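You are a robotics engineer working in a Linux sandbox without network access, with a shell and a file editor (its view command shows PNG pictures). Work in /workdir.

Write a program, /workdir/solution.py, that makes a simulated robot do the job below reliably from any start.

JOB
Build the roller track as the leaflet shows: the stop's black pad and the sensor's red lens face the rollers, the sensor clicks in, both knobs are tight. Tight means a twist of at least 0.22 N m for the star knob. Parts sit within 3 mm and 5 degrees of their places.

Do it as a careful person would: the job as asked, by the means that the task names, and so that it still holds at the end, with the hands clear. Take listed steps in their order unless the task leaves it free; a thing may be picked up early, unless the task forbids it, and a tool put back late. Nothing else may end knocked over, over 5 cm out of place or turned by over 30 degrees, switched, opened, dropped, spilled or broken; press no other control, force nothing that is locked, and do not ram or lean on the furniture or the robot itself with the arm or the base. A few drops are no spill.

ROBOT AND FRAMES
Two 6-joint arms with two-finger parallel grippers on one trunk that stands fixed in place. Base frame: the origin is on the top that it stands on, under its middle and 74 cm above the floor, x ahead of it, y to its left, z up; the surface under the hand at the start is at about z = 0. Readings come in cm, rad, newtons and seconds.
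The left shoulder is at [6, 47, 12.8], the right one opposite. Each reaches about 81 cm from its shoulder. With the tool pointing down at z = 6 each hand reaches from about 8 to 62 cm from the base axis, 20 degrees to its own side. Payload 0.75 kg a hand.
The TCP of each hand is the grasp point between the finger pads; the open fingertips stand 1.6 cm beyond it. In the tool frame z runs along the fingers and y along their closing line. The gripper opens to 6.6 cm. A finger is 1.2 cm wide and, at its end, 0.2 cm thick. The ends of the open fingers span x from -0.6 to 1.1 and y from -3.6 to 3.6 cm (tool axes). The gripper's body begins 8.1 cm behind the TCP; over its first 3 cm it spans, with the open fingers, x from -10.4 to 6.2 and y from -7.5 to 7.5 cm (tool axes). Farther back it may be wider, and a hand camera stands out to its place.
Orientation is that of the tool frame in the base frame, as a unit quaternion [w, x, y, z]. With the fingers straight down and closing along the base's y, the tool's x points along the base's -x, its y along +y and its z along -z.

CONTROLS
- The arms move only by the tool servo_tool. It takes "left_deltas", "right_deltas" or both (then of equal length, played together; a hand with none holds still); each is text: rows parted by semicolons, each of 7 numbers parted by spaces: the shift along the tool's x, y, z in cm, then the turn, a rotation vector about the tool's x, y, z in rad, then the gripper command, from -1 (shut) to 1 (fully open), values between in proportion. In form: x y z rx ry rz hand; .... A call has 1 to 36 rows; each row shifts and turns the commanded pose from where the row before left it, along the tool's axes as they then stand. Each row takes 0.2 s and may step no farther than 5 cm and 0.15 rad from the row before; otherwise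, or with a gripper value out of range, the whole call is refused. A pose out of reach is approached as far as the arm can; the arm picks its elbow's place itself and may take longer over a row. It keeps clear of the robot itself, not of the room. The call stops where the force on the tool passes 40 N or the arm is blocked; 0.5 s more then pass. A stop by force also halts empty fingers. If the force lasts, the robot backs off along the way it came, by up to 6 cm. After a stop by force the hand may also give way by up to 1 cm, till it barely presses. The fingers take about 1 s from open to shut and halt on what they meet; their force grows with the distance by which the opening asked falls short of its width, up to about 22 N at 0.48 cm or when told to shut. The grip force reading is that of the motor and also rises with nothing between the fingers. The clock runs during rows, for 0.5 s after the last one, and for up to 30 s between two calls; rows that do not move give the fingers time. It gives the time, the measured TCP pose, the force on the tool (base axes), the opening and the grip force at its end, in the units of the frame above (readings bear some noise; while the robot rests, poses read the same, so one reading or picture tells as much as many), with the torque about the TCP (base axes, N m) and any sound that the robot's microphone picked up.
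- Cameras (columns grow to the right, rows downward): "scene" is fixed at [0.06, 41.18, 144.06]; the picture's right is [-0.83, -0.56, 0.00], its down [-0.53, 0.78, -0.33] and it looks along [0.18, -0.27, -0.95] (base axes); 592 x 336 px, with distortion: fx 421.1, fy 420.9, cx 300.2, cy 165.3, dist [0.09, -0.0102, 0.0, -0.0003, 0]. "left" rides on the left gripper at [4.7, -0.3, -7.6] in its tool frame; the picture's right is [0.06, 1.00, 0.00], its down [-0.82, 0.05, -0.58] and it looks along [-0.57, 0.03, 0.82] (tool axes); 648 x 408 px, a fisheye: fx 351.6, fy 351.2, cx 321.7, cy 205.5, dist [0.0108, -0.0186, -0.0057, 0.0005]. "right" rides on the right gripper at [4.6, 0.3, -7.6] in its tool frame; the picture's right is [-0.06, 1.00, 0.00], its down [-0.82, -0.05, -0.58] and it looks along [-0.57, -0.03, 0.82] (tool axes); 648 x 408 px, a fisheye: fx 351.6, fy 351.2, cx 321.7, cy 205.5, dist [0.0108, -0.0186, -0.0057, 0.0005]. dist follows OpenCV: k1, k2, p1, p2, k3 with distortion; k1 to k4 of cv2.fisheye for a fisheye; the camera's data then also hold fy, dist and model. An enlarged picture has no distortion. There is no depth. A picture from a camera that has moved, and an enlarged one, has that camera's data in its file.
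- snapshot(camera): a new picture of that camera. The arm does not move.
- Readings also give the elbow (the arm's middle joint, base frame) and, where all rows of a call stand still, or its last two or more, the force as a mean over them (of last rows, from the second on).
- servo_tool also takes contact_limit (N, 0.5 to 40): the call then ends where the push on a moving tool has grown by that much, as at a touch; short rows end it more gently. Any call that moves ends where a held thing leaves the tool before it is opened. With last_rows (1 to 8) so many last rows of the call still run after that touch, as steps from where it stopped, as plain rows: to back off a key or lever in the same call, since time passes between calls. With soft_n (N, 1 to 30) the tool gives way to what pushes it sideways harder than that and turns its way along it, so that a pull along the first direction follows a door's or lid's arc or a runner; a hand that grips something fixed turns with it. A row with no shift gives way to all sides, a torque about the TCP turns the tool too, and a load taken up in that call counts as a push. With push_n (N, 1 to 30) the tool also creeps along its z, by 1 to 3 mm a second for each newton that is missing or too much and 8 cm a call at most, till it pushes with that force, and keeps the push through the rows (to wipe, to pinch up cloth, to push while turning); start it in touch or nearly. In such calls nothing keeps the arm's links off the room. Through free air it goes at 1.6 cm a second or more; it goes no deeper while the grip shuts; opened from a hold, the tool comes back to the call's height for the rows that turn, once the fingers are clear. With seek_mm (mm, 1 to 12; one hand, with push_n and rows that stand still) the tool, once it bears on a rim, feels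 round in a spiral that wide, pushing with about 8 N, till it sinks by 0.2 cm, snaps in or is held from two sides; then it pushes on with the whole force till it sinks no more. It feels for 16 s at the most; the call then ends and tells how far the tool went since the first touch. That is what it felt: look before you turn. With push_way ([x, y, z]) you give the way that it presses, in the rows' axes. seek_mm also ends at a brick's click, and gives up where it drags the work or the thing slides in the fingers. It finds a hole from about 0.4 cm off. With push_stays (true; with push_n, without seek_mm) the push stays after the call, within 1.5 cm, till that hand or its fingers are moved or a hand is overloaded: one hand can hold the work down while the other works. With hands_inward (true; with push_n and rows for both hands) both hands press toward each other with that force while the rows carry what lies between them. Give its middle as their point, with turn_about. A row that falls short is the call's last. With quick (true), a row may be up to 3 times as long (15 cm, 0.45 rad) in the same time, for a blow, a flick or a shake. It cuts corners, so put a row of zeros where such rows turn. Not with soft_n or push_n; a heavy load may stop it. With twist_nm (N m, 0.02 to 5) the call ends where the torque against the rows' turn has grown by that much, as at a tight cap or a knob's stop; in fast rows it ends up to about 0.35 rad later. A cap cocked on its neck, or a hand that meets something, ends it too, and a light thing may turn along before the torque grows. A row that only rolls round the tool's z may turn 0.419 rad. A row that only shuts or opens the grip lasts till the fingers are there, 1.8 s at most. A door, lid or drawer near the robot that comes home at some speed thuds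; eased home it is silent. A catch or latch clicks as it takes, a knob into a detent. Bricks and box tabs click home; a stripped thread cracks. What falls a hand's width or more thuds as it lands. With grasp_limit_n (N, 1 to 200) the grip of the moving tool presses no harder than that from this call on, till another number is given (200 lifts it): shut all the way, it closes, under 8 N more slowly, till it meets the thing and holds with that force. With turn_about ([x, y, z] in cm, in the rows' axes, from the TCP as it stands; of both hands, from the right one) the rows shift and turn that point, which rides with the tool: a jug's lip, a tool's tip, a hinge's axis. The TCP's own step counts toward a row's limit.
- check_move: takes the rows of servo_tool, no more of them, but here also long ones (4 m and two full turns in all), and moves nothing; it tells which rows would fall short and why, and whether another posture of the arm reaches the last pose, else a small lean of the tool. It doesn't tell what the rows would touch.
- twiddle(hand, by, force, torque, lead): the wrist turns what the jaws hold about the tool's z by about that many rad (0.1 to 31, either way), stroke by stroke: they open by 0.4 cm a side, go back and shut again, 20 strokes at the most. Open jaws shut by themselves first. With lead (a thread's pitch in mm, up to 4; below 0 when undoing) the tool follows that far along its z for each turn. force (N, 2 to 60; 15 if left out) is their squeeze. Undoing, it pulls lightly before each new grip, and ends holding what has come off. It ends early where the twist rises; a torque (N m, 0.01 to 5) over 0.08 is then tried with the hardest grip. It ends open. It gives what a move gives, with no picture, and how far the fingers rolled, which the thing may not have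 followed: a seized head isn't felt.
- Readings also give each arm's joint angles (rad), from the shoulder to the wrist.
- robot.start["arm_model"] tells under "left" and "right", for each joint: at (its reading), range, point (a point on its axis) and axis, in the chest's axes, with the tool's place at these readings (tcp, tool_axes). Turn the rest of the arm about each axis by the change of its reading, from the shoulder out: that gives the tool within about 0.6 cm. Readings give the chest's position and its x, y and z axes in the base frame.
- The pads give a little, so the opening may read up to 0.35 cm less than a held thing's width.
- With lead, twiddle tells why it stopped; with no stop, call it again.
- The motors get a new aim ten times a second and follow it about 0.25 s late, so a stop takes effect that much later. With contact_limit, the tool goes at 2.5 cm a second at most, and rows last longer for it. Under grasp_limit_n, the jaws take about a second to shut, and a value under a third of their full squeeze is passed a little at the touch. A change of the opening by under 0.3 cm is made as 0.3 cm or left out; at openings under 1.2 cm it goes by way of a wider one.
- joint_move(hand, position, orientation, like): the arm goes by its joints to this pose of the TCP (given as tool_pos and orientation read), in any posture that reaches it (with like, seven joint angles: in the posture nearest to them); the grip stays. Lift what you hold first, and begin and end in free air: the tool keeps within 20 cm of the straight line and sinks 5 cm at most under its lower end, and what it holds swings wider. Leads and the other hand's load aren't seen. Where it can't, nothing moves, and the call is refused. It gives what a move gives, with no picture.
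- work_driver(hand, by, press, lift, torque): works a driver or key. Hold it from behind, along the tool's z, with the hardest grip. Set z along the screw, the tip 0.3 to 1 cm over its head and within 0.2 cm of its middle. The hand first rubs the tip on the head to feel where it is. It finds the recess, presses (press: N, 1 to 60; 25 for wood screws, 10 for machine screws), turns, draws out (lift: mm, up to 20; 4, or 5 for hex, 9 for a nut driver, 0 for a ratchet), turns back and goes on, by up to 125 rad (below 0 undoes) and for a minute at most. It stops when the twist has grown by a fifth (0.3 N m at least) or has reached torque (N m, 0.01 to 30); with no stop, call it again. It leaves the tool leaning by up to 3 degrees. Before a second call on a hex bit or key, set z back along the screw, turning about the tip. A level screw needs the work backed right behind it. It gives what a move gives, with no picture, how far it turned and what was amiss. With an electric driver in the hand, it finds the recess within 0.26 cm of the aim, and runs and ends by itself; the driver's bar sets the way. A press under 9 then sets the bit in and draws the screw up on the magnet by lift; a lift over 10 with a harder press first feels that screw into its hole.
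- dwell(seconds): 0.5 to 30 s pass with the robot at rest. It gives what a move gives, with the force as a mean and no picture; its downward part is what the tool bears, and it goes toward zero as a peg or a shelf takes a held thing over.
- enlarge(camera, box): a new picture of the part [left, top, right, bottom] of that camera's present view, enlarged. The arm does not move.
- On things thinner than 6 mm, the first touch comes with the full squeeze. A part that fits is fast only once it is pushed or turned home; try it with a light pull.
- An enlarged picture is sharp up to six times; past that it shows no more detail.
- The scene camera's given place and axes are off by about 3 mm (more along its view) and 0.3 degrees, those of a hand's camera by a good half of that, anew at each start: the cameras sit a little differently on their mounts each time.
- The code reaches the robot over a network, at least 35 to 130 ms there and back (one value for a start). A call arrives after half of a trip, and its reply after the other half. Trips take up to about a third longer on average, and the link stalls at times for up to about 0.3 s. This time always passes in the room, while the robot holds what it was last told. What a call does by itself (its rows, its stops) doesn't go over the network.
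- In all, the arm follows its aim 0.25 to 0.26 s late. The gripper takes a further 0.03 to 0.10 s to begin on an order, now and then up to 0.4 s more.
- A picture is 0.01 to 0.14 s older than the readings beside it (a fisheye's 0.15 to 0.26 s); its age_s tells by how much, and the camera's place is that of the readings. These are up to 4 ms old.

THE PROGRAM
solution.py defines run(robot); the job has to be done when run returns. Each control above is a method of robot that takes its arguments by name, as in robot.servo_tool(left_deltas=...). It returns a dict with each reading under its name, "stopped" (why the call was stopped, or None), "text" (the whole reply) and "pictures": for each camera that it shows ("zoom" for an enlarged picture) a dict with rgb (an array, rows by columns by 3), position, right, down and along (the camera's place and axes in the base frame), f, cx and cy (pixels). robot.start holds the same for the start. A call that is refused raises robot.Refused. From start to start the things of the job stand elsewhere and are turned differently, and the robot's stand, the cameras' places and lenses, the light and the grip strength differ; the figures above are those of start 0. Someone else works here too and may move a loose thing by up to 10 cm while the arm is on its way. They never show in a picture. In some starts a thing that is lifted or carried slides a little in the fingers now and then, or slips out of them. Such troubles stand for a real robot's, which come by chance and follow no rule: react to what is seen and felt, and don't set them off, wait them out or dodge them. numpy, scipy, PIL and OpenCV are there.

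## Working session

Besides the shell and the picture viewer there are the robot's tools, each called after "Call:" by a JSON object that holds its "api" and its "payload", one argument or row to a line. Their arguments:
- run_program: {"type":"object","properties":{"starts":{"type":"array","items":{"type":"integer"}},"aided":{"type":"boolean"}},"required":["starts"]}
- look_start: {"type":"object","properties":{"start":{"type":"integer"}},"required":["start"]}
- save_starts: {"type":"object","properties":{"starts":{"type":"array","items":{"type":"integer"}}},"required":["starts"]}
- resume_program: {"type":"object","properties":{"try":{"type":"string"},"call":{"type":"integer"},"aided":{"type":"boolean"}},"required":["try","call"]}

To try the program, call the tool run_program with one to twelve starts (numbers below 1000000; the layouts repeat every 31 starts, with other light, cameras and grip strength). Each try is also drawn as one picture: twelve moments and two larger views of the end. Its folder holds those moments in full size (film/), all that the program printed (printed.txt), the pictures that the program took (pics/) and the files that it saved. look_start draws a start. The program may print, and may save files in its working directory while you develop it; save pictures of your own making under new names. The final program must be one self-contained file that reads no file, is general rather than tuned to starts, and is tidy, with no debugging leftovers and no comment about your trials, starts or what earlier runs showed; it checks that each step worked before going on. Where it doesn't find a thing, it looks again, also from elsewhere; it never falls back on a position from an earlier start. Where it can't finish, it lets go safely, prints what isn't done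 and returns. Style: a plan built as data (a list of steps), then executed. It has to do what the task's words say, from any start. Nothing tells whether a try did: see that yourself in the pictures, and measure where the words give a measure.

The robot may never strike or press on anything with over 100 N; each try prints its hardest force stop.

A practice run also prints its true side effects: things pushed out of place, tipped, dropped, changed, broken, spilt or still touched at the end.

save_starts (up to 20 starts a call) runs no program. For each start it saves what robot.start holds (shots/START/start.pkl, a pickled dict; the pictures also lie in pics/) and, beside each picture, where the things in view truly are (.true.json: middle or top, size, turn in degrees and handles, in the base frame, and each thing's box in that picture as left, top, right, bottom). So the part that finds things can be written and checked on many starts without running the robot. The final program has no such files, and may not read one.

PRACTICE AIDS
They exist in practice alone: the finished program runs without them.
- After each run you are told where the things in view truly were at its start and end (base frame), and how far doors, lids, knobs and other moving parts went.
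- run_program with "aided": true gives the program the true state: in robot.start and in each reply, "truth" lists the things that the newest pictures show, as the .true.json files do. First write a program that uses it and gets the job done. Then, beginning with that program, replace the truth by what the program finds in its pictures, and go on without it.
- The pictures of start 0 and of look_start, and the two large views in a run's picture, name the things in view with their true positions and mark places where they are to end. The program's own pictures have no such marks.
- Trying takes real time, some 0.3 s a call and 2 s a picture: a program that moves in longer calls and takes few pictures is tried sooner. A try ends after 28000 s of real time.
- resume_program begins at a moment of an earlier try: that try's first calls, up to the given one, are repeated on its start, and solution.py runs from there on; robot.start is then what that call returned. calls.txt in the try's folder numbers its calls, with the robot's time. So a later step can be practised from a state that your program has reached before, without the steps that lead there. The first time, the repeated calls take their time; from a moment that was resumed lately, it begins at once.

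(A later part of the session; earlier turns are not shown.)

```bash
cd /workdir && wc -l src/*.py dev/*.py && cat dev/mockall.sh && cat dev/mock.py && grep SETBACK /tmp/mock0.log | head; tail -20 /tmp/mock0.log
```

```text
   236 src/a_geometry.py
   188 src/b_parts.py
   302 src/c_vision.py
   122 src/d_belief.py
   268 src/e_arm.py
   323 src/f_cell.py
    99 src/g_planner.py
   361 src/h_skills.py
    93 src/z_plan.py
    58 dev/base0.py
    10 dev/build.py
    23 dev/cam0.py
     6 dev/fm.py
    71 dev/hooks.py
    59 dev/ld.py
    68 dev/load.py
    68 dev/mock.py
    18 dev/mont.py
    63 dev/pmodels.py
     7 dev/sub.py
    12 dev/t_aim.py
    15 dev/t_col.py
    12 dev/t_err.py
    31 dev/t_err2.py
    31 dev/t_finger.py
    28 dev/t_frame.py
    24 dev/t_frame2.py
    23 dev/t_leaf.py
    10 dev/t_match.py
    38 dev/t_mockdbg.py
    21 dev/t_parts.py
    12 dev/t_parts2.py
     7 dev/t_reach.py
    12 dev/t_steps.py
    19 dev/t_sweep.py
    22 dev/t_tint.py
  2760 total
cd /workdir; export OMP_NUM_THREADS=1 OPENBLAS_NUM_THREADS=1
timeout 500 python3 dev/mock.py 0 1 2 3 4 5 6 7 > /tmp/m1 2>&1 & timeout 500 python3 dev/mock.py 8 9 10 11 12 13 14 15 > /tmp/m2 2>&1; wait; cat /tmp/m1 /tmp/m2 | cut -c1-330 | head -${1:-24}
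exec(open('/workdir/dev/ld.py').read())
import io,traceback
NAMES={'track frame':FRAME,'roller cradle':CRADLE,'steel roller':STEEL,'brake roller':BRAKE,'end stop':STOP,'guide rail':GUIDE,'star knob':KNOB,'photo sensor':SENSOR,'leaflet':LEAFLET}
class Mock:
    class Refused(Exception): pass
    def __init__(s,st):
        s.start=pickle.load(open(f'/workdir/shots/{st}/start.pkl','rb')); s.t=0; s.cell=None; s.n=0
        s.C={h:forward(d,np.delete(s.start[h+'_joint angles'],2)) for h,d in SIDES.items()}; s.gap={h:6.6 for h in SIDES}
    def reply(s,text=''):
        r={'t':s.t,'stopped':None,'text':text}; s.n+=1
        for h,d in SIDES.items():
            q=joints(d,s.C[h]); r[h+'_joint angles']=np.insert(q,2,0); r[h+'_tool_pos']=forward(d,q)[:3,3]; r[h+'_finger_gap']=s.gap[h]; r[h+'_wrist_force']=[0,0,0]; r[h+'_ft_torque']=[0,0,1]
        return r
    def dwell(s,seconds): s.t+=seconds; return s.reply()
    def joint_move(s,hand,position,orientation,like): s.C[hand]=pose(position,q2R(orientation)); return s.reply()
    def twiddle(s,hand,**k): s.gap[hand]=4.1; return s.reply(TW)
    def servo_tool(s,**k):
        for h,d in SIDES.items():
            if h+'_deltas' not in k: continue
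            rows=np.array([[float(v) for v in r.split()] for r in k[h+'_deltas'].split(';')]); assert len(rows)<=36
            stop='twist_nm' in k and len(rows)>20
            if stop: rows=rows[:-6]
            for r in rows:
                assert np.linalg.norm(r[:3])<5 and (np.linalg.norm(r[3:6])<.15 or np.abs(r[:5]).max()<1e-4 and abs(r[5])<.419),r
                s.C[h]=s.C[h]@nudge(r[:6]); s.t+=.2
                if np.linalg.norm(wrist(d,s.C[h]))>60.55: return s.reply('out of reach')
            g=(r[6]+1)*3.3
            if g>0: s.gap[h]=g
            elif s.gap[h]>0:
                a=[a for a in s.cell.arms if a.name==h][0]
                if not a.held:
                    t=min(s.cell.standing(),key=lambda t:np.linalg.norm(t.centre-a.pose[:3,3])*(1 if t.kind.grasps else 99)-(3 if t.kind is GUIDE and not t.fitted else 0)); s.gap[h]=t.kind.grasps[0].width-.1 if np.linalg.norm(t.centre-a.pose[:3,3])<6 and a.pose[2,3]<7.7 else 0
        s.t+=.5; r=s.reply('heard: snap' if len(rows)==3 else '')
        if stop: r['stopped']='twist'
        return r
TW='the twist rose'
def setup(st,rng=None):
    TR=json.load(open(f'/workdir/shots/{st}/pics/000_scene.true.json'))['things']; R=Mock(st)
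    def survey(c):
        R.cell=c
        for a in c.arms: a.sag*=0; a.friction*=0; a.take_aim()
        for a in c.arms: c.park(a)
        for t in TR:
            K=NAMES[t['name']]; T=tpose(t); x=[x for x in c.things if x.kind is K and not x.found][0]
            if K in(STEEL,BRAKE): T=raised(T,2.2)
            if K is SENSOR: T=T@K.rests[0]
            if K is LEAFLET: T=T@flat(0,0,np.pi/2)
            if rng is not None and K is not LEAFLET: T=shifted(T,np.r_[rng.normal(0,.1,2),0])
            x.put(T,np.zeros(6))
        for x in c.things:
            if x.kind is LEAFLET and not x.found: x.put(flat(69,0,0),np.zeros(6))
            if x.kind is BENCH: x.put(flat(80,c.frame.centre[1]-63,0),np.zeros(6))
    Cell.survey=survey; Cell.picture=lambda *a,**k:None; Cell.measure=lambda s,c,v,t,*a,**k:(list(t),[]); Cell.sort_out=lambda *a,**k:None; Cell.roller_sort=lambda *a:None; globals()['is_fast']=lambda a:True; globals()['print']=lambda *a,**k:None if len(a)==1 else __builtins__.print(*a,**k)
    return R
if __name__=='__main__':
  for st in map(int,sys.argv[1:]):
    DEV.f=io.StringIO(); DEV.calls=0; DEV.opt={'steps':range(12),'mock':1}; DEV.save=lambda:None; t0=time.time(); R=setup(st)
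    try: run(R)
    except Exception: print(st); traceback.print_exc(limit=-3)
    L=DEV.f.getvalue(); open(f'/tmp/mock{st}.log','w').write(L)
    P=[l.split(' ',2)[2] for l in L.split('\n') if ' plan ' in l]
    import re
    out=[]; 
    for blk in L.split('==== STEP')[1:]:
        p=[l for l in blk.split('\n') if ' plan ' in l][:1]
        e=re.findall(r"\('(\w)\w+', \d+, '(\w+)'",p[0]) if p else []
        out.append('/'.join(a[0].upper()+a[1]+'+'+b[1] for a,b in zip(e[::2],e[1::2]))+('!' if 'SETBACK' in blk else ''))
    print(st,'%.0fs %d calls cpu %.0f'%(R.t,R.n,time.time()-t0),' '.join(out),set(re.findall('SETBACK (.*)',L)))
219|457 SETBACK the knob is not on its stud
212|439   >> servo_tool {} None 
213|443   >> servo_tool {} None 
213|443 inhand [-0.    0.    2.68] [  0. 180.   0.] sd [0.28 0.04 0.28 1.   2.83 0.7 ]
214|445   >> servo_tool {} None heard: snap
214|445 settled 0.00
215|446   >> servo_tool {} None 
215|446 touch [ 0.   -0.    0.35  0.   -0.   -0.  ] [0 0 0]
216|452   >> servo_tool {} None 
216|452 turned [ -0.     0.     0.35   0.    -0.   119.99] [0 0 0]
217|453   >> servo_tool {} None 
218|456   >> servo_tool {} None 
218|456 settled 0.09
219|457   >> servo_tool {} None 
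219|457 SETBACK the knob is not on its stud
219|457 ==== STEP star knob 1 tight 1
220|458   >> servo_tool {} None 
221|460   >> servo_tool {} None 
222|461   >> servo_tool {} None 
222|461 travel left [34.25 13.33 22.17] routes [0.5] 2.50 2.50
223|467   >> servo_tool {} None 
```

```bash
cd /workdir && cat src/a_geometry.py src/b_parts.py src/d_belief.py
```

```text
import collections
import functools
import itertools

import cv2
import numpy as np
from scipy.linalg import block_diag
from scipy.spatial import ConvexHull
from scipy.spatial.transform import Rotation

# --------------------------------------------------------------------------------------
# Poses: 4 x 4 matrices, lengths in cm, angles in rad
# --------------------------------------------------------------------------------------

DEG = np.pi / 180
UP = np.array([0.0, 0.0, 1.0])


def pose(position=(0, 0, 0), rotation=None):
    T = np.eye(4)
    T[:3, 3] = position
    if rotation is not None:
        T[:3, :3] = rotation
    return T


def turn(vector):
    return Rotation.from_rotvec(np.array(vector, float)).as_matrix()


def turn_vector(R):
    return Rotation.from_matrix(R[:3, :3]).as_rotvec()


def rot_x(a):
    c, s = np.cos(a), np.sin(a)
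    return np.array([[1, 0, 0], [0, c, -s], [0, s, c]])


def rot_y(a):
    c, s = np.cos(a), np.sin(a)
    return np.array([[c, 0, s], [0, 1, 0], [-s, 0, c]])


def rot_z(a):
    c, s = np.cos(a), np.sin(a)
    return np.array([[c, -s, 0], [s, c, 0], [0, 0, 1]])


def flat(x, y, yaw, z=0.0):
    return pose((x, y, z), rot_z(yaw))


def heading(T):
    return np.arctan2(T[1, 0], T[0, 0])


def inverse(T):
    return pose(-T[:3, :3].T @ T[:3, 3], T[:3, :3].T)


def apply(T, points):
    """The points as moved by a pose, or by each of many."""
    if T.ndim == 3:
        return points @ T[:, :3, :3].transpose(0, 2, 1) + T[:, None, :3, 3]
    return np.asarray(points, float) @ T[:3, :3].T + T[:3, 3]


def nudge(six):
    return pose(six[:3], turn(six[3:]))


def difference(A, B):
    """The shift and turn, in A's axes, that lead from A to B."""
    D = inverse(A) @ B
    return np.r_[D[:3, 3], turn_vector(D)]


def adjoint(T):
    """Carries a small shift and turn from T's axes into those in which T is given."""
    R = T[:3, :3]
    return np.block([[R, np.cross(T[:3, 3], R.T).T], [np.zeros((3, 3)), R]])


def shifted(T, by):
    T = np.array(T)
    T[..., :3, 3] += by
    return T


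def raised(T, by):
    return shifted(T, UP * by)


def between(A, B, share):
    return A @ nudge(difference(A, B) * share)


def unit(v):
    return v / (np.linalg.norm(v, axis=-1, keepdims=True) + 1e-12)


def wrap(angle, period=2 * np.pi):
    return (angle + period / 2) % period - period / 2


# --------------------------------------------------------------------------------------
# Shapes: unions of convex solids, with points sampled along their edges
# --------------------------------------------------------------------------------------

def box(xs, ys, zs):
    return np.array(list(itertools.product(xs, ys, zs)), float)


def prism(profile, ys):
    """An x-z profile drawn out along y."""
    return np.array([(x, y, z) for x, z in profile for y in ys], float)


def lathe(profile, axis=2, at=(0, 0, 0), sides=24):
    """A profile of (place on the axis, radius) turned about a coordinate axis."""
    a = (np.arange(sides) + 0.5) * 2 * np.pi / sides
    rings = [np.c_[r * np.cos(a), r * np.sin(a), np.full(sides, h)] for h, r in profile]
    return np.roll(np.vstack(rings), axis - 2, axis=1) + at


class Solid:
    """A convex solid. Its looks name the colour feature in which it stands out."""

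    def __init__(self, points, looks=None, hole=False):
        self.points, self.looks, self.hole = points, looks, hole
        self.hull = ConvexHull(points)
        self.planes = np.unique(self.hull.equations.round(6), axis=0)
        self.centre, self.half = (points.max(0) + points.min(0)) / 2, np.ptp(points, axis=0) / 2
        self.radius = np.linalg.norm(points - self.centre, axis=1).max()

    def depth(self, points):
        """How far the points lie inside; below zero outside."""
        return -(points @ self.planes[:, :3].T + self.planes[:, 3]).max(axis=1)

    def edges(self):
        hull = self.hull
        for i, (corners, others) in enumerate(zip(hull.simplices, hull.neighbors)):
            for k, j in enumerate(others):
                a, b = hull.equations[i, :3], hull.equations[j, :3]
                if j > i and a @ b < 0.9999:
                    yield self.points[np.delete(corners, k)], a, b

    def blocks(self, points, eye):
        """Which lines of sight from the points to the eye pass through the solid."""
        start = points @ self.planes[:, :3].T + self.planes[:, 3] + 0.015
        slope = (self.planes[:, :3] @ eye + self.planes[:, 3] + 0.015) - start
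        cut = -start / np.where(np.abs(slope) < 1e-9, 1e-9, slope)
        enter = np.where(slope < -1e-9, cut, 0).max(axis=1)
        leave = np.where(slope < -1e-9, 1, cut).min(axis=1)
        return np.maximum(enter, 0) < np.minimum(leave, 1)


class Shape:
    def __init__(self, solids, spacing=0.3, real=None):
        """`real` tells which points lie on true edges, where the shape is a part of something larger."""
        self.solids = [s for s in solids if not s.hole]
        self.corners = np.vstack([s.points for s in self.solids])
        self.centre, self.half = (self.corners.max(0) + self.corners.min(0)) / 2, np.ptp(self.corners, axis=0) / 2
        self.radius = np.linalg.norm(self.corners - self.centre, axis=1).max()
        self.centres, self.radii = np.array([s.centre for s in self.solids]), np.array([s.radius for s in self.solids])
        rows, looks = [], []
        for solid in solids:
            for (p, q), a, b in solid.edges() if solid.looks else ():
                length = np.linalg.norm(q - p)
                if solid.hole and max(a[2], b[2]) < 0.99:
                    continue
                count = max(1, int(length / spacing + 0.37))
                for share in (np.arange(count) + 0.5) / count:
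                    rows.append(np.r_[p + share * (q - p), (q - p) / length, a, b,
                                      length / count, solid.hole])
                    looks.append(solid.looks)
        rows, looks = np.array(rows).reshape(-1, 14), np.array(looks)
        P, A, B, hole = rows[:, :3], rows[:, 6:9], rows[:, 9:12], rows[:, 13] > 0
        keep = real(P) if real else np.ones(len(rows), bool)
        sharp = (A * B).sum(1) < 0.9
        for solid in self.solids:
            for out, inside in ((A, B), (B, A)):
                keep &= hole | ~sharp | (solid.depth(P + 0.02 * (out - inside)) < 0)
            keep &= hole | (solid.depth(P + 0.02 * (A + B)) < 0)
        self.at, self.along, self.a, self.b = P[keep], rows[keep, 3:6], A[keep], B[keep]
        self.length, self.hole, self.sharp, self.looks = rows[keep, 12], hole[keep], sharp[keep], looks[keep]

    def distance(self, points, far):
        """About how far the points lie from the shape, up to `far`."""
        result = np.full(len(points), float(far))
        near = np.flatnonzero((np.abs(points - self.centre) < self.half + far).all(axis=1))
        for solid in self.solids if len(near) else ():
            from_box = np.linalg.norm(np.maximum(np.abs(points[near] - solid.centre) - solid.half, 0), axis=1)
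            close = from_box < np.maximum(result[near], 1e-6)
            index, from_box = near[close], np.where(from_box[close] > 0, from_box[close], -far)
            result[index] = np.minimum(result[index], np.maximum(from_box, -solid.depth(points[index])))
        return result

    def blocks(self, points, eye, looks=None):
        """Which points the shape, or its solids with these looks, hides from the eye."""
        covered = np.zeros(len(points), bool)
        offsets = self.centres - eye
        along = offsets @ unit(points - eye).T
        near = (offsets ** 2).sum(1)[:, None] - along ** 2 < self.radii[:, None] ** 2
        near &= along - self.radii[:, None] < np.linalg.norm(points - eye, axis=1)
        for k in np.flatnonzero(near.any(axis=1)):
            if looks in (None, self.solids[k].looks):
                index = np.flatnonzero(near[k] & ~covered)
                covered[index] = self.solids[k].blocks(points[index], eye)
        return covered


def spread_out(points, count):
    """So many of the points, as far from each other as may be."""
    chosen, apart = [], np.linalg.norm(points - points.mean(0), axis=1)
    for _ in range(count):
        chosen.append(points[apart.argmax()])
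        apart = np.minimum(apart, np.linalg.norm(points - chosen[-1], axis=1))
    return np.array(chosen)


def hidden(points, eye, bodies):
    """Which points are hidden from the eye by the bodies: shapes with their poses."""
    covered = np.zeros(len(points), bool)
    for shape, place in bodies:
        back, index = inverse(place), np.flatnonzero(~covered)
        covered[index] = shape.blocks(apply(back, points[index]), apply(back, eye))
    return covered


def distance(points, bodies, far=7.0):
    """How far the points lie from the nearest of the bodies."""
    rows = points.reshape(-1, 3)
    return np.min([shape.distance(apply(inverse(T), rows), far) for shape, T in bodies], axis=0).reshape(points.shape[:-1])

# --------------------------------------------------------------------------------------
# The parts of the kit, the bench and the gripper
# --------------------------------------------------------------------------------------

HALF_TURN = flat(0, 0, np.pi)
TIP = 1.58          # from the TCP to the fingertips
PAD_X = 0.3         # the middle of the pads, along the tool's x
WIDE = 6.6          # the opening of the open gripper
SIDE_Y, SIDE_TOP = 11.39, 4.1
SLOTS = 4.6 * (np.arange(6) - 2.5)
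CRADLE_BEDS = [pose((x, 0, 2.2)) for x in (-5.6, 0, 5.6)]


class Kind:
    """What is known of a sort of thing.

    `tint` is its first solid's colour against the bench's, as logarithms: red over green, blue
    over green, and green. `rests` are the ways it can lie on the bench, and `yaws` the headings,
    in degrees, at which it is looked for. `twins` are turns that leave it the same, `mix_ups`
    turns after which it only looks much the same.
    """

    def __init__(self, name, solids, tint=None, rests=(pose(),), yaws=range(0, 180, 3), twins=(pose(),), mix_ups=(),
                 grasps=(), **sampling):
        self.name, self.shape, self.tint = name, Shape(solids, **sampling), tint
        self.rests, self.yaws, self.twins, self.mix_ups, self.grasps = rests, yaws, twins, list(mix_ups), list(grasps)
        self.steady = len(rests)
        self.skin = spread_out(self.shape.at, int(30 + 6 * min(self.shape.radius, 15)))
        self.axis = self.shape.centre + np.outer((-1, 1), self.shape.half * ((0, 0, 1) if name == "star knob" else (0, 1, 0)))
        half = solids[0].half * np.where(solids[0].half > 0.7 * solids[0].half.max(), 0.7, 0.4)
        self.core = solids[0].centre + np.vstack([box(*[(-h, h) for h in half * share]) for share in (0.2, 0.6, 1)])


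class Grasp:
    """A pose of the tool in a thing's axes, with the width between the fingers."""

    def __init__(self, place, width, cost):
        self.pose, self.width, self.cost = place, width, cost


def grasps(point, closing, approach, pitches, width, beyond, cost=0.0, pad=PAD_X):
    """Grasps over a point, both ways round, with the fingertips `beyond` it."""
    for pitch, sign in itertools.product(pitches, (1, -1)):
        y, z = sign * np.array(closing, float), turn(np.multiply(closing, pitch * DEG)) @ approach
        R = np.c_[np.cross(y, z), y, z]
        yield Grasp(pose(point - R @ (pad, 0, TIP - beyond), R), width, cost)


def comb(ends, ys, foot, top, slots, looks):
    """A wall with chamfered slots, each given by its middle, half width and floor."""
    solids, start, lead = [], ends[0], 0
    for middle, half, floor in slots + [(ends[1], 0, None)]:
        end, trail = middle - half, 0.17 if floor else 0
        solids.append(Solid(prism([(start, foot), (end, foot), (end, top - trail), (end - trail, top),
                                   (start + lead, top), (start, top - lead)], ys), looks))
        if floor:
            solids.append(Solid(box((end, middle + half), ys, (foot, floor)), looks))
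        start, lead = middle + half, trail
    return solids


def frame_kind():
    """Its origin lies between the studs; x runs to the stop's slot, y to the socket's side."""
    solids = [Solid(box((s * 9.55, s * 13.46), (-10.39, 10.39), (0.3, 1.24)), "top") for s in (1, -1)]
    solids.append(Solid(box((12.16, 15.24), (12.95, 15.24), (0.12, 3.38)), "dark"))
    slots = [(x, 0.46, 3.0) for x in SLOTS] + [(16.3, 0.77, 2.6)]
    for y in (SIDE_Y, -SIDE_Y):
        solids += comb((-13.98, 18.48), (y - 1, y + 1), 0.1, SIDE_TOP, slots, "top")
        solids.append(Solid(lathe([(SIDE_TOP, 0.39), (6.12, 0.39), (6.42, 0.31)], 2, (0, y, 0), 16), "any"))
        for x in (-9.2, 9.2):
            solids.append(Solid(lathe([(SIDE_TOP, 0.3), (5.03, 0.3), (5.31, 0.18)], 2, (x, y, 0), 16), "any"))
    return Kind("frame", solids, (0.25, 0, 0.5), mix_ups=[HALF_TURN])


def cradle_kind():
    solids = [Solid(box((-8.2, 8.2), (-12.2, 12.2), (0, 0.5)), "wood")]
    for y in (11.4, -11.4):
        solids += comb((-8.2, 8.2), (y - 0.8, y + 0.8), 0.5, 2.6, [(x, 0.55, 1.8) for x in (-5.6, 0, 5.6)], "wood")
    return Kind("cradle", solids, (0.44, -0.29, -0.2), twins=[pose(), HALF_TURN])


def roller_kind(name, tint):
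    solids = [Solid(lathe([(-10.32, 0.95), (-10.05, 1.15), (10.05, 1.15), (10.32, 0.95)], 1, sides=32), "any"),
              Solid(lathe([(-11.8, 0.4), (11.8, 0.4)], 1, sides=16), "any")]
    spins = np.arange(-60, 61, 10) * DEG
    holds = [g for a in spins[3:-3] for g in grasps((0, 0, 0), rot_y(a)[:, 0], -rot_y(a)[:, 2], range(-30, 31, 10), 2.3, 0.8)]
    twins = [T @ pose(rotation=rot_y(a)) for T in (pose(), HALF_TURN) for a in spins]
    return Kind(name, solids, tint, [pose((0, 0, 1.15))], twins=twins, grasps=holds)


def stop_kind():
    """Its pad is on the side of -x."""
    solids = [Solid(box((-0.69, 0.69), (-12.4, 12.4), (1.15, 5)), "red"),
              Solid(box((-0.69, 0.69), (-10.32, 10.32), (0, 1.15)), "red"),
              Solid(box((-1, -0.69), (-9, 9), (3.2, 4.7)), "dark")]
    holds = grasps((-0.15, 0, 4.0), (1, 0, 0), -UP, range(-40, 41, 10), 1.7, 0.7)
    return Kind("end stop", solids, (1.05, -0.06, -0.6), mix_ups=[HALF_TURN], grasps=holds)


def sensor_kind():
    """Its lens looks along -y, its cable stub along +y."""
    solids = [Solid(box((-1.09, 1.09), (-0.68, 0.68), (0, 4.2)), "blue"),
              Solid(lathe([(0.68, 0.4), (1.32, 0.4)], 1, (0, 0, 3.27), 16), "any")]
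    lying = pose((0, 2.1, 0.68), rot_x(np.pi / 2))
    holds = list(grasps((0, 0, 3.3), (1, 0, 0), -UP, (-20, -10, 0, 10, 20), 2.2, 0.5))
    holds += grasps((0, 0.15, 3.0), (1, 0, 0), -UP, (-42, -48), 2.2, 0.3)
    holds += grasps((0, 0.1, 2.2), (1, 0, 0), -UP, (-70, -90, -110), 2.2, 0.45)
    return Kind("sensor", solids, (-0.22, 0.52, -0.25), [lying, pose()], range(0, 180, 15),
                mix_ups=[pose((0, 0, 4.2), rot_y(np.pi))], grasps=holds, spacing=0.12)


def guide_kind():
    solids = [Solid(box((-12.8, 12.8), (-1, 1), (0, 1.57)), "yellow")]
    for x, r in ((-9.2, 0.365), (0, 0.465), (9.2, 0.365)):
        solids.append(Solid(lathe([(0, r), (1.57, r)], 2, (x, 0, 0), 16), "top", hole=True))
    holds = [g for x in (0, -4.6, 4.6) for g in grasps((x, 0, 0.9), (0, 1, 0), -UP, range(-40, 41, 10), 2.0, 0.55, abs(x) / 2)]
    return Kind("guide rail", solids, (0.36, -0.95, 0.4), twins=[pose(), HALF_TURN], grasps=holds)


def knob_kind():
    solids = [Solid(lathe([(1.1, 1.55), (2.5, 1.55)]), "black"), Solid(lathe([(0, 1.0), (1.1, 1.0)]), "black")]
    sixths = [rot_z(k * np.pi / 3) for k in range(6)]
    solids += [Solid(lathe([(1.1, 0.64), (2.5, 0.64)], 2, 1.15 * R[:, 0], 16), "black") for R in sixths]
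    holds = [g for R in sixths[:3] for g in grasps((0, 0, 1.8), R[:, 1], -UP, (0,), 3.25, 0.7, pad=0)]
    holds += [g for R in sixths[:3] for g in grasps((0, 0, 1.8), R[:, 1], -UP, (-45, -30, -15, 15, 30, 45), 3.25, 0.6)]
    twins = [flat(0, 0, k * np.pi / 6) for k in range(12)]
    return Kind("star knob", solids, (0.25, 0, -0.65), yaws=range(0, 60, 20), twins=twins,
                mix_ups=[flat(0, 0, 20 * DEG), flat(0, 0, -20 * DEG)], grasps=holds, spacing=0.15)


def leaflet_kind():
    """The sheet on its stand, which leans back along +x."""
    solids = [Solid(prism([(-9.6, 0.3), (-9.4, 0.2), (5.55, 26.4), (5.35, 26.5)], (-21, 21)), "paper")]
    for k in range(1, 9):
        solids.append(Solid(prism([(-9.2 + 1.66 * k, 0), (-9.2 + 1.66 * k, 2.9 * k), (9.6, 0)], (-19, 19))))
    return Kind("leaflet", solids, yaws=range(-16, 17, 2), spacing=1.0)


def bench_kind():
    """The corner between the pegboard ahead and the wall on the right."""
    solids = [Solid(box((-60, 0), (0, 45), (-0.01, 0)), "bench"),
              Solid(box((0.4, 3), (0, 140), (0, 60))), Solid(box((-130, 3), (-7, -4), (0, 100)))]
    return Kind("bench", solids, yaws=range(-8, 9), spacing=1.5, real=lambda points: np.abs(points[:, :2]).min(axis=1) < 0.01)


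FRAME, CRADLE, LEAFLET, BENCH = frame_kind(), cradle_kind(), leaflet_kind(), bench_kind()
STEEL, BRAKE = roller_kind("steel roller", (0.25, 0, 0.3)), roller_kind("brake roller", (0.26, 0, -0.75))
ROLLERS = (STEEL, BRAKE)
STOP, SENSOR, GUIDE, KNOB = stop_kind(), sensor_kind(), guide_kind(), knob_kind()


def finger_shape(sign):
    """A finger, its pad in the plane y = 0, on the side of y that `sign` gives."""
    blade = [(0.91, 0, TIP), (0.91, 0.17, TIP), (-0.07, 0, 1.54), (-0.07, 0.16, 1.54),
             (-3.2, 0.86, -7), (2.59, 3.94, -7), (2.59, 0.96, -7), (-3.2, 2.5, -7)]
    root = np.vstack([lathe([(0.35, 1.15), (5.5, 1.15)], 1, (1.6, 0, -5.1), 12), box((-2.5, 2.5), (0.55, 5.5), (-6, -8))])
    return Shape([Solid(np.multiply(blade, (1, sign, 1)), "dark"), Solid(root * (1, sign, 1))])


FINGERS = {sign: finger_shape(sign) for sign in (-1, 1)}
HAND = Shape([Solid(box((-4, 6.2), (-7.5, 7.5), (-13, -8.1))), Solid(box((-10.4, -4), (-3.2, 3.2), (-14, -8.1))),
              Solid(box((-5, 5), (-4.5, 4.5), (-24, -13)))])
LINK = Shape([Solid(box((-4.5, 4.5), (-4.5, 4.5), (-3, 35)))])
TRUNK = Shape([Solid(lathe([(0, 5.5), (5, 5.5)], sides=12)), Solid(lathe([(0, 4.8), (8, 4.8), (13, 3)], sides=12)),
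               Solid(np.vstack([lathe([(z, 2.3)], 2, (x, 0, 0), 12) for x, z in ((0, 11), (-17, 62))])),
               Solid(box((-19, -6), (-6, 6), (62, 77)))]
              + [Solid(lathe([(0, r), (h, r)], 2, (6, y, 0), 12)) for y in (47, -47) for r, h in ((11, 3), (7.5, 18))])
TOP = Shape([Solid(box((-100, 200), (-200, 200), (-10, 0)))])
BENCH_FRONT = Shape([Solid(box((-20, 5), (-200, 200), (0, 5)))])       # nothing is set down there
MOUNTS = {"left": pose((4.69, -0.29, -7.69), turn(np.array([-28.06, -26.41, 83.63]) * DEG)),
          "right": pose((4.61, 0.29, -7.54), turn(np.array([-26.88, -28.48, 90.22]) * DEG))}


def fingers(gap):
    return [(shape, pose((0, sign * gap / 2, 0))) for sign, shape in FINGERS.items()]


def hand_balls(gap):
    """Balls that cover the hand: their middles in the tool's axes, and their radii."""
    blade = FINGERS[1].solids[0].points
    tips, roots = blade[[0, 1, 2, 3]], blade[[6, 5, 4, 7]]
    finger = np.vstack([tips + share * (roots - tips) for share in (0, 0.05, 0.1, 0.16, 0.23, 0.3, 0.4, 0.5, 0.65, 0.8)])
    finger = np.vstack([finger, (finger[1::4] + finger[3::4]) / 2, box((0.5, 2.7), (1, 3, 5), (-4.2,))]) + (0, gap / 2, 0)
    body = np.vstack([box(np.linspace(-3, 5.2, 5), np.linspace(-6.5, 6.5, 7), (-9,)), box((-5, -7, -9.4), (-2.2, 0, 2.2), (-9,)),
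                      box((-9.4,), (-2.2, 2.2), (-13,)), box((-3, 5.2), (-6.5, 6.5), (-12,)), box((5, 7.5), (-1.5, 1.5), (-8,))])
    balls = [(finger, 0), (finger * (1, -1, 1), 0), (body, 1.1), (box((0,), (0,), (-16, -20, -24)), 5.5)]
    return np.vstack([p for p, _ in balls]), np.concatenate([np.full(len(p), r) for p, r in balls])

# --------------------------------------------------------------------------------------
# What is believed about where things are, and how surely
# --------------------------------------------------------------------------------------

class Setback(Exception):
    """Something did not go as planned; the step may be tried again."""


class Belief:
    """A Kalman filter over the errors of the arms, the cameras and the things, six numbers each."""

    def __init__(self):
        self.covariance, self.owners = np.zeros((0, 0)), []

    def add(self, correct, spread=np.zeros(6)):
        span = slice(len(self.covariance), len(self.covariance) + 6)
        self.covariance = block_diag(self.covariance, np.diag(np.square(spread)))
        self.owners.append((span, correct))
        return span

    def rows(self, span):
        return np.eye(len(self.covariance))[span]

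    def fade(self, span, keep, added):
        self.covariance[span] *= keep
        self.covariance[:, span] *= keep
        self.covariance[span, span] += added

    def absorb(self, fit, slopes):
        gain = self.covariance @ slopes.T @ (fit.root / (fit.root ** 2).sum(0))
        self.covariance -= gain @ (np.eye(len(fit.x)) - np.linalg.inv(fit.information)) @ gain.T
        for span, correct in self.owners:
            correct(gain[span] @ fit.x)


class Thing:
    """A thing with its pose: in the room, or on a base (a hand or another thing) that carries it."""

    def __init__(self, belief, kind):
        self.belief, self.kind, self.base, self.local = belief, kind, None, None
        self.span = belief.add(self.correct)
        self.last = None                        # where it was when it got lost
        self.fitted, self.tries = False, 0
        self.turned, self.arm = 0.0, None       # how far a knob is screwed on, and by which arm

    @property
    def found(self):
        return self.local is not None and (self.base is None or self.base.found)

    @property
    def pose(self):
        return self.base.pose @ self.local if self.base else self.local

    @property
    def body(self):
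        return self.kind.shape, self.pose

    @property
    def centre(self):
        return apply(self.pose, self.kind.shape.centre)

    def slopes(self):
        """How the error of its pose depends on the belief's unknowns."""
        own = self.belief.rows(self.span)
        return own + adjoint(inverse(self.local)) @ self.base.slopes() if self.base else own

    def correct(self, step):
        if self.local is not None:
            self.local = self.local @ nudge(step)

    def put(self, place, spread, base=None):
        """Takes the thing to be at a new place, which is given in the base's axes."""
        self.base, self.local = base, place
        self.belief.fade(self.span, 0, 0)
        self.loosen(spread)

    def loosen(self, spread):
        """Adds doubt: shifts along the base's axes and turns about them."""
        ways = np.kron(np.eye(2), self.local[:3, :3].T) * spread
        if self.kind in ROLLERS:
            ways[4] = 0
        self.belief.fade(self.span, 1, ways @ ways.T)

    def turn(self, mix_up):
        """Takes the thing to lie the other way round."""
        self.local, covariance, carry = self.local @ mix_up, self.belief.covariance, adjoint(inverse(mix_up))
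        covariance[self.span] = carry @ covariance[self.span]
        covariance[:, self.span] = covariance[:, self.span] @ carry.T

    def lose(self):
        self.base = self.local = None


def on_bench(shift, degrees):
    """The doubt about a thing that lies flat."""
    return np.array([shift, shift, 0.01, 0.001, 0.001, degrees * DEG])


class Camera(Thing):
    """The scene camera, or the one on an arm; that one learns how it sits from the fingers in its picture."""

    def __init__(self, belief, name, picture, arm=None):
        super().__init__(belief, None)
        self.name, self.lens = name, View(picture)
        if arm:
            spread = block_diag(np.diag(np.r_[np.full(3, 0.15), np.full(3, 0.003)] ** 2), np.zeros((12, 12)))
            fit = Fit(self.lens, MOUNTS[name], fingers(arm.gap), spread).solve()
            self.put(fit.poses[0], np.r_[0.03, 0.02, 0.04, np.full(3, 0.1 * DEG)], arm)
            belief.fade(self.span, 1, fit.root[:6] @ np.linalg.solve(fit.information, fit.root[:6].T))
        else:
            axes = Rotation.from_matrix(np.array([picture["right"], picture["down"], picture["along"]]).T).as_matrix()
            self.put(pose(picture["position"], axes), np.r_[0.4, 0.4, 0.7, np.full(3, 0.35 * DEG)])

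    @property
    def riders(self):
        return [(shape, inverse(self.local) @ T) for shape, T in fingers(self.base.gap)] if self.base else []

    def pixels(self, view, points):
        return view.pixels(apply(inverse(self.pose), points))

    def shows(self, view, points, margin=3):
        return (apply(inverse(self.pose), points)[:, 2] > 1) & view.inside(self.pixels(view, points), margin)
```

```bash
cd /workdir && cat src/c_vision.py
```

```text
# --------------------------------------------------------------------------------------
# Pictures, and fitting shapes to the edges in them
# --------------------------------------------------------------------------------------

# The mix of red, green and blue in which a surface is brighter than what is around it.
FEATURES = {"top": (1.0, 0, 0), "wood": (1.0, 0, -0.7), "yellow": (0.5, 0.5, -1.0),
            "red": (1.0, -1.0, 0), "blue": (-0.5, -1.0, 1.5), "dark": (-0.3, -0.7, 0), "black": (0.6, -1.4, 0),
            "paper": (0.5, 0.3, 0.2), "bench": (-1.5, 1.5, 0), "any": (0, 0, 0)}


class View:
    """A picture with the lens that took it."""

    def __init__(self, picture):
        self.rgb = np.asarray(picture["rgb"])[..., :3]
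        self.focus = np.array([picture["f"], picture.get("fy", picture["f"])])
        self.centre = np.array([picture["cx"], picture["cy"]], float)
        self.fisheye = picture.get("model") == "fisheye"
        self.dist = list(picture.get("dist", np.zeros(5)))
        self.size = np.array(self.rgb.shape[1::-1])
        self.image = cv2.GaussianBlur(self.rgb.astype(np.float32), (0, 0), 0.7)

    def pixels(self, X):
        """Where points given in the camera's axes show in the picture."""
        k = self.dist
        if self.fisheye:
            r = np.hypot(X[..., 0], X[..., 1]) + 1e-9
            t = np.minimum(np.arctan2(r, X[..., 2]), 1.2)
            t2 = t * t
            u = X[..., :2] * (t * (1 + t2 * (k[0] + t2 * (k[1] + t2 * (k[2] + t2 * k[3])))) / r)[..., None]
        else:
            u = X[..., :2] / np.maximum(X[..., 2:], 1e-3)
            r2 = np.minimum((u * u).sum(-1, keepdims=True), 3.0)
            u = u * (1 + r2 * (k[0] + r2 * k[1]))
        return u * self.focus + self.centre

    def inside(self, pixels, margin=3):
        return ((pixels > margin) & (pixels < self.size - 1 - margin)).all(axis=-1)

    def slopes(self, blur):
        """How the colours change along the columns and the rows, per width of the blur."""
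        soft = cv2.GaussianBlur(self.image, (0, 0), 0.55 * blur)
        return [cv2.Sobel(soft, cv2.CV_32F, *d, borderType=cv2.BORDER_REPLICATE) * (blur / 8) for d in ((1, 0), (0, 1))]

    def colours(self, pixels):
        shape = pixels.shape[:-1]
        grid = pixels.astype(np.float32).reshape(shape[0], -1, 2)
        found = cv2.remap(self.image, grid[..., 0], grid[..., 1], cv2.INTER_LINEAR, borderMode=cv2.BORDER_REPLICATE)
        return found.reshape(shape + (3,))


class Edges:
    """The edge points of a shape that show in a view, and the way across each of them."""

    def __init__(self, view, shape, in_camera, blockers, up, cropped=True):
        eye = inverse(in_camera)[:3, 3]
        sight = unit(eye - shape.at)
        see_a, see_b = (shape.a * sight).sum(1), (shape.b * sight).sum(1)
        rank_a = np.where(see_a > 0.08, shape.a @ up, -9)
        rank_b = np.where(see_b > 0.08, shape.b @ up, -9)
        outline = (see_a > 0) != (see_b > 0)
        first = np.where(outline, see_a > 0, rank_a > rank_b)[:, None]
        face, other = np.where(first, shape.a, shape.b), np.where(first, shape.b, shape.a)
        level = face @ up > 0.9
        keep = outline | (shape.sharp & level & (np.minimum(see_a, see_b) > 0))
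        keep &= (shape.looks != "top") | level
        for looks in ("dark", "black"):
            dark = np.flatnonzero(keep & (shape.looks == looks))
            behind = shape.at[dark] + 0.03 * unit(shape.a + shape.b)[dark] - 6 * sight[dark]
            keep[dark] = outline[dark] & ~shape.blocks(behind, eye, looks)
        X = apply(in_camera, shape.at)
        keep &= (X[:, 2] > 0.3 * np.linalg.norm(X, axis=1)) & (view.inside(view.pixels(X)) | (not cropped))
        index = np.flatnonzero(keep)
        index = index[~shape.blocks(shape.at[index], eye)]
        index = index[~hidden(X[index], np.zeros(3), blockers)]
        looks = np.where(~outline & np.isin(shape.looks, ("yellow", "red", "blue")), "any", shape.looks)
        self.view, self.at, self.looks = view, shape.at[index], looks[index]
        X, R = X[index], in_camera[:3, :3]
        self.pixels = view.pixels(X)
        step = view.pixels(X + 0.01 * shape.along[index] @ R.T) - self.pixels
        self.across = unit(step[:, ::-1] * [1, -1])
        inward = np.where(shape.sharp[index, None], np.cross(face[index], shape.along[index]), -face[index])
        inward *= np.where(shape.sharp[index], -np.sign((inward * other[index]).sum(1)), 1)[:, None]
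        side = ((view.pixels(X + 0.01 * inward @ R.T) - self.pixels) * self.across).sum(1)
        self.across *= (np.sign(side) * np.where(shape.hole[index], -1, 1))[:, None]
        self.share = np.minimum(np.linalg.norm(step, axis=1) * 100 * shape.length[index] / 5, 1.5)
        self.play = np.hypot(1.2, 0.025 * view.focus[0] / np.linalg.norm(X, axis=1))      # pixels that it may be off
        self.mix = np.array([FEATURES[name] for name in self.looks]).reshape(-1, 3)

    def __len__(self):
        return len(self.at)

    def contrast(self, change):
        """How well changes of colour across the edges suit their looks."""
        signed = (change * self.mix[:, None]).sum(-1)
        return np.where((self.looks == "any")[:, None], np.linalg.norm(change, axis=-1) * 0.6, signed)

    def search(self, reach):
        """For each point the nearest clear edge: how far across it lies, and its strength."""
        steps = np.arange(-reach - 2, reach + 2.1, 0.5)
        line = self.view.colours(self.pixels[:, None] + steps[:, None] * self.across[:, None])
        strength = self.contrast((line[:, 4:] - line[:, :-4]) / 2)
        middle, places = strength[:, 1:-1], steps[3:-3]
        peak = (middle >= strength[:, :-2]) & (middle > strength[:, 2:]) & (middle > 2.5)
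        merit = np.where(peak, np.sqrt(np.abs(middle)) * np.exp(-0.5 * (places / reach) ** 2), 0)
        best, each = merit.argmax(1), np.arange(len(self))
        a, b, c = (strength[each, best + k] for k in range(3))
        offset = places[best] + 0.25 * (a - c) / np.minimum(a - 2 * b + c, -1e-6)
        found = merit[each, best] > 0
        return np.where(found, offset, 0), np.where(found, b, 0)


class Fit:
    """Brings the bodies' edges onto those in a view, by moving the bodies and the camera.

    A body is a shape with its pose in the room. The covariance is that of the camera's pose and
    of each body's, all in their own axes. `others` stand still and `riders` move with the camera;
    both only hide what lies behind them.
    """

    def __init__(self, view, camera, bodies, covariance, others=(), riders=()):
        self.view, self.others, self.riders = view, list(others), list(riders)
        self.shapes = [shape for shape, _ in bodies]
        self.start = [camera] + [place for _, place in bodies]
        sizes, ways = np.linalg.eigh(covariance)
        self.root = (ways * np.sqrt(np.abs(sizes)))[:, sizes > 1e-10]
        self.x = np.zeros(self.root.shape[1])
        self.information = np.eye(len(self.x))

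    @property
    def poses(self):
        """The camera's pose, then the bodies'."""
        steps = (self.root @ self.x).reshape(-1, 6)
        return [T @ nudge(step) for T, step in zip(self.start, steps)]

    def edges(self):
        """Yields each body's edges, and how their pixels move with the unknowns."""
        camera, *places = self.poses
        seen = [(shape, inverse(camera) @ T) for shape, T in list(zip(self.shapes, places)) + self.others] + self.riders
        for k, (shape, T) in enumerate(seen[:len(places)]):
            edges = Edges(self.view, shape, T, seen[:k] + seen[k + 1:], places[k][2, :3])
            if len(edges):
                X = apply(T, edges.at)
                slope = np.stack([(self.view.pixels(X + d) - edges.pixels) * 1e3 for d in np.eye(3) * 1e-3], -1)
                own = slope @ T[:3, :3]
                J = np.dstack([own, np.cross(edges.at[:, None], own)]) @ self.root[6 * k + 6:6 * k + 12]
                yield k, edges, J - np.dstack([slope, np.cross(X[:, None], slope)]) @ self.root[:6]

    def refine(self, reaches):
        for reach in reaches:
            rows = [(np.einsum("ni,nij->nj", e.across, J), *e.search(reach), e.share) for _, e, J in self.edges()]
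            if not rows:
                break
            J, offset, strength, share = map(np.concatenate, zip(*rows))
            base = 0.5 * share * np.minimum(strength / 10, 1)
            step = np.zeros(len(self.x))
            for width in np.geomspace(reach, max(0.8, reach / 5), 5):
                weight = base / (1 + ((offset - J @ step) / width) ** 2) ** 2
                self.information = (J.T * weight) @ J + np.eye(len(step))
                step = np.linalg.solve(self.information, J.T @ (weight * offset) - self.x)
            self.x = self.x + step
        return self.rate()

    def rate(self):
        """Notes for each body how much edge should show, and what share of it does."""
        self.shown, met = np.full(len(self.shapes), 1e-6), np.zeros(len(self.shapes))
        for k, edges, _ in self.edges():
            offset, strength = edges.search(3)
            self.shown[k] += edges.share.sum()
            met[k] += edges.share @ (np.minimum(strength / 5, 1) * np.exp(-0.5 * (offset / edges.play) ** 2))
        self.match = met / self.shown
        self.score = met.sum() - 0.4 * self.shown.sum() - 0.5 * self.x @ self.x
        return self

    def guesses(self, count):
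        """The most promising values of the unknowns, from a grid over their main effects."""
        view, parts = self.view, [(e, J) for _, e, J in self.edges()]
        if not parts:
            return []
        pixels, across, mix, share = (np.concatenate([getattr(e, n) for e, _ in parts])
                                      for n in ("pixels", "across", "mix", "share"))
        J = np.concatenate([J for _, J in parts])
        pick = np.searchsorted(np.cumsum(share), (np.arange(160) + 0.5) / 160 * share.sum())
        pixels, across, mix, J = pixels[pick], across[pick], mix[pick], J[pick]
        _, sizes, ways = np.linalg.svd(J.reshape(-1, J.shape[2]) / np.sqrt(len(J)), full_matrices=False)
        sizes, ways, pitch = sizes[:4], ways[:4], 2.5
        while np.prod(2 * (3 * sizes // pitch) + 1) > 30000:
            pitch *= 1.1
        axes = [np.arange(-n, n + 1) * pitch / (s + 1e-9) for s in sizes for n in [3 * s // pitch]]
        grid = np.stack(np.meshgrid(*axes), -1).reshape(-1, len(sizes))
        grid = grid[(grid ** 2).sum(1) < 13] @ ways
        slopes = view.slopes(pitch)
        merit = -0.5 * (grid ** 2).sum(1)
        for p, n, m, j in zip(pixels, across, mix, J):
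            at = p + grid @ j.T
            col, row = np.clip(at + 0.5, 0, view.size - 1).astype(int).T
            value = edge_strength([s[row, col] for s in slopes], n, m)
            merit += np.where(view.inside(at), np.clip(value / 25, -0.3, 1), 0.15)
        best = []
        while len(best) < count and merit.max() > -np.inf:
            best.append(grid[merit.argmax()])
            merit[np.linalg.norm((grid - best[-1]) @ ways.T * sizes, axis=1) < 2.2 * pitch] = -np.inf
        return [self.x + step for step in best if np.linalg.norm(step @ ways.T * sizes) > 2]

    def solve(self, count=3):
        tries = []
        for x in [self.x] + self.guesses(count):
            self.x = x
            tries.append((self.refine((7, 5, 3)).score, self.x))
        self.x = max(tries, key=lambda t: t[0])[1]
        return self.refine((4, 2.5, 2.5))


def edge_strength(slopes, across, mix):
    """How clearly the slopes of colour show an edge with that way across it and that mix."""
    change, aside = (slopes[0] * a + slopes[1] * b for a, b in (across, (across[1], -across[0])))
    if np.any(mix):
        return change @ mix - 0.7 * np.abs(aside @ mix)
    return 0.4 * (np.linalg.norm(change, axis=-1) - np.linalg.norm(aside, axis=-1))


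def likeness(colours, bench, tint):
    """How well colours suit a tint, from 0 to 1."""
    ratio = np.log((colours + 10) / (bench + 10))
    hue = np.hypot(ratio[..., 0] - ratio[..., 1] - tint[0], ratio[..., 2] - ratio[..., 1] - tint[1])
    return np.exp(-0.5 * (hue / (0.05 + 0.35 * np.hypot(*tint[:2]))) ** 2 - 0.5 * ((ratio[..., 1] - tint[2]) / 0.45) ** 2)


class Sweep:
    """Searches a stretch of the bench, in one view, for the edges and the colour of a kind."""

    def __init__(self, view, camera, low, high, blockers):
        self.view, self.in_room, self.eye, self.blockers = view, inverse(camera), camera[:3, 3], blockers
        self.low, self.high = np.array(low, float), np.array(high, float)
        self.middle = np.r_[(self.low + self.high) / 2, 0]

    def layer(self, height, pitch, pad):
        """The pixels of a level grid, and which of them are in view."""
        xs, ys = (np.arange(a - pad * pitch, b + (pad + 0.5) * pitch, pitch) for a, b in zip(self.low, self.high))
        points = np.stack(np.meshgrid(xs, ys, [height], indexing="ij"), -1)[:, :, 0]
        X = apply(self.in_room, points)
        pixels, coarse = self.view.pixels(X).astype(np.float32), points[1::3, 1::3]
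        covered = hidden(coarse.reshape(-1, 3), self.eye, self.blockers).reshape(coarse.shape[:2])
        covered = cv2.resize(covered.astype(np.uint8), (len(ys), len(xs)), interpolation=cv2.INTER_NEAREST)
        return pixels, self.view.inside(pixels) & (X[..., 2] > 1) & (covered == 0)

    def samples(self, kind, placing):
        """The points by which a placing is rated, with what is looked for there and its weight."""
        edges = Edges(self.view, kind.shape, self.in_room @ shifted(placing, self.middle), [], placing[2, :3], cropped=False)
        pick = np.searchsorted(np.cumsum(edges.share), (np.arange(80) + 0.5) / 80 * edges.share.sum()) if len(edges) else []
        points = apply(placing, edges.at)
        x, y = (((self.view.pixels(apply(self.in_room, points + self.middle + d)) - edges.pixels) * edges.across).sum(1)
                for d in np.eye(3)[:2] * 0.01)
        for k in pick:
            yield points[k], (edges.looks[k], round(np.arctan2(y[k], x[k]) * 8 / np.pi) % 16 * np.pi / 8), 0.65 / 80
        for point in apply(placing, kind.core) if kind.tint else ():
            yield point, None, 0.35 / len(kind.core)

    def best(self, kind, placings, count):
        """The best poses, each with its merit, from shifting the placings over the stretch."""
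        pitch = 0.3 if kind.shape.radius < 5 else 0.5
        pad = int((np.linalg.norm(kind.shape.at, axis=1).max() + 3) / pitch)
        slopes = self.view.slopes(max(1.0, pitch * self.view.focus[0] / np.linalg.norm(self.middle - self.eye)))
        layer = functools.cache(lambda height: self.layer(height, pitch, pad))
        pixels, shown = layer(0)
        if shown.sum() < 100:
            return []
        bench = np.median(self.view.colours(pixels)[shown], axis=0)

        @functools.cache
        def texture(height):
            pixels = layer(height)[0]
            return [cv2.remap(s, pixels, None, cv2.INTER_LINEAR) for s in slopes], np.gradient(pixels, axis=(0, 1))

        @functools.cache
        def rating(height, sought):
            pixels, shown = layer(height)
            if sought is None:
                value = likeness(self.view.colours(pixels), bench, kind.tint)
            else:
                (looks, way), (local, (by_x, by_y)) = sought, texture(height)
                along = unit(float(np.sin(way)) * by_x - float(np.cos(way)) * by_y)
                value = edge_strength(local, (along[..., 1:], -along[..., :1]), np.float32(FEATURES[looks]))
                value = np.maximum(value / (np.abs(value) + 4), -0.2)
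            return (100 * np.where(shown, value, 0.15)).astype(np.int8)

        rows, cols = np.subtract(shown.shape, 2 * pad)
        top, choice = np.full((rows, cols), -1, np.float32), np.zeros((rows, cols), int)
        for k, placing in enumerate(placings):
            total = np.zeros_like(top)
            for (x, y, z), sought, weight in self.samples(kind, placing):
                i, j = pad + round(x / pitch), pad + round(y / pitch)
                total += rating(round(z / 0.6) * 0.6, sought)[i:i + rows, j:j + cols] * np.float32(weight / 100)
            choice[total > top], top = k, np.maximum(top, total)
        found = []
        for _ in range(count):
            i, j = np.unravel_index(top.argmax(), top.shape)
            found.append((top[i, j], shifted(placings[choice[i, j]], np.r_[self.low + pitch * np.array([i, j]), 0])))
            cv2.circle(top, (int(j), int(i)), int((2 + kind.shape.radius / 4) / pitch), -1.0, -1)
        return found
```

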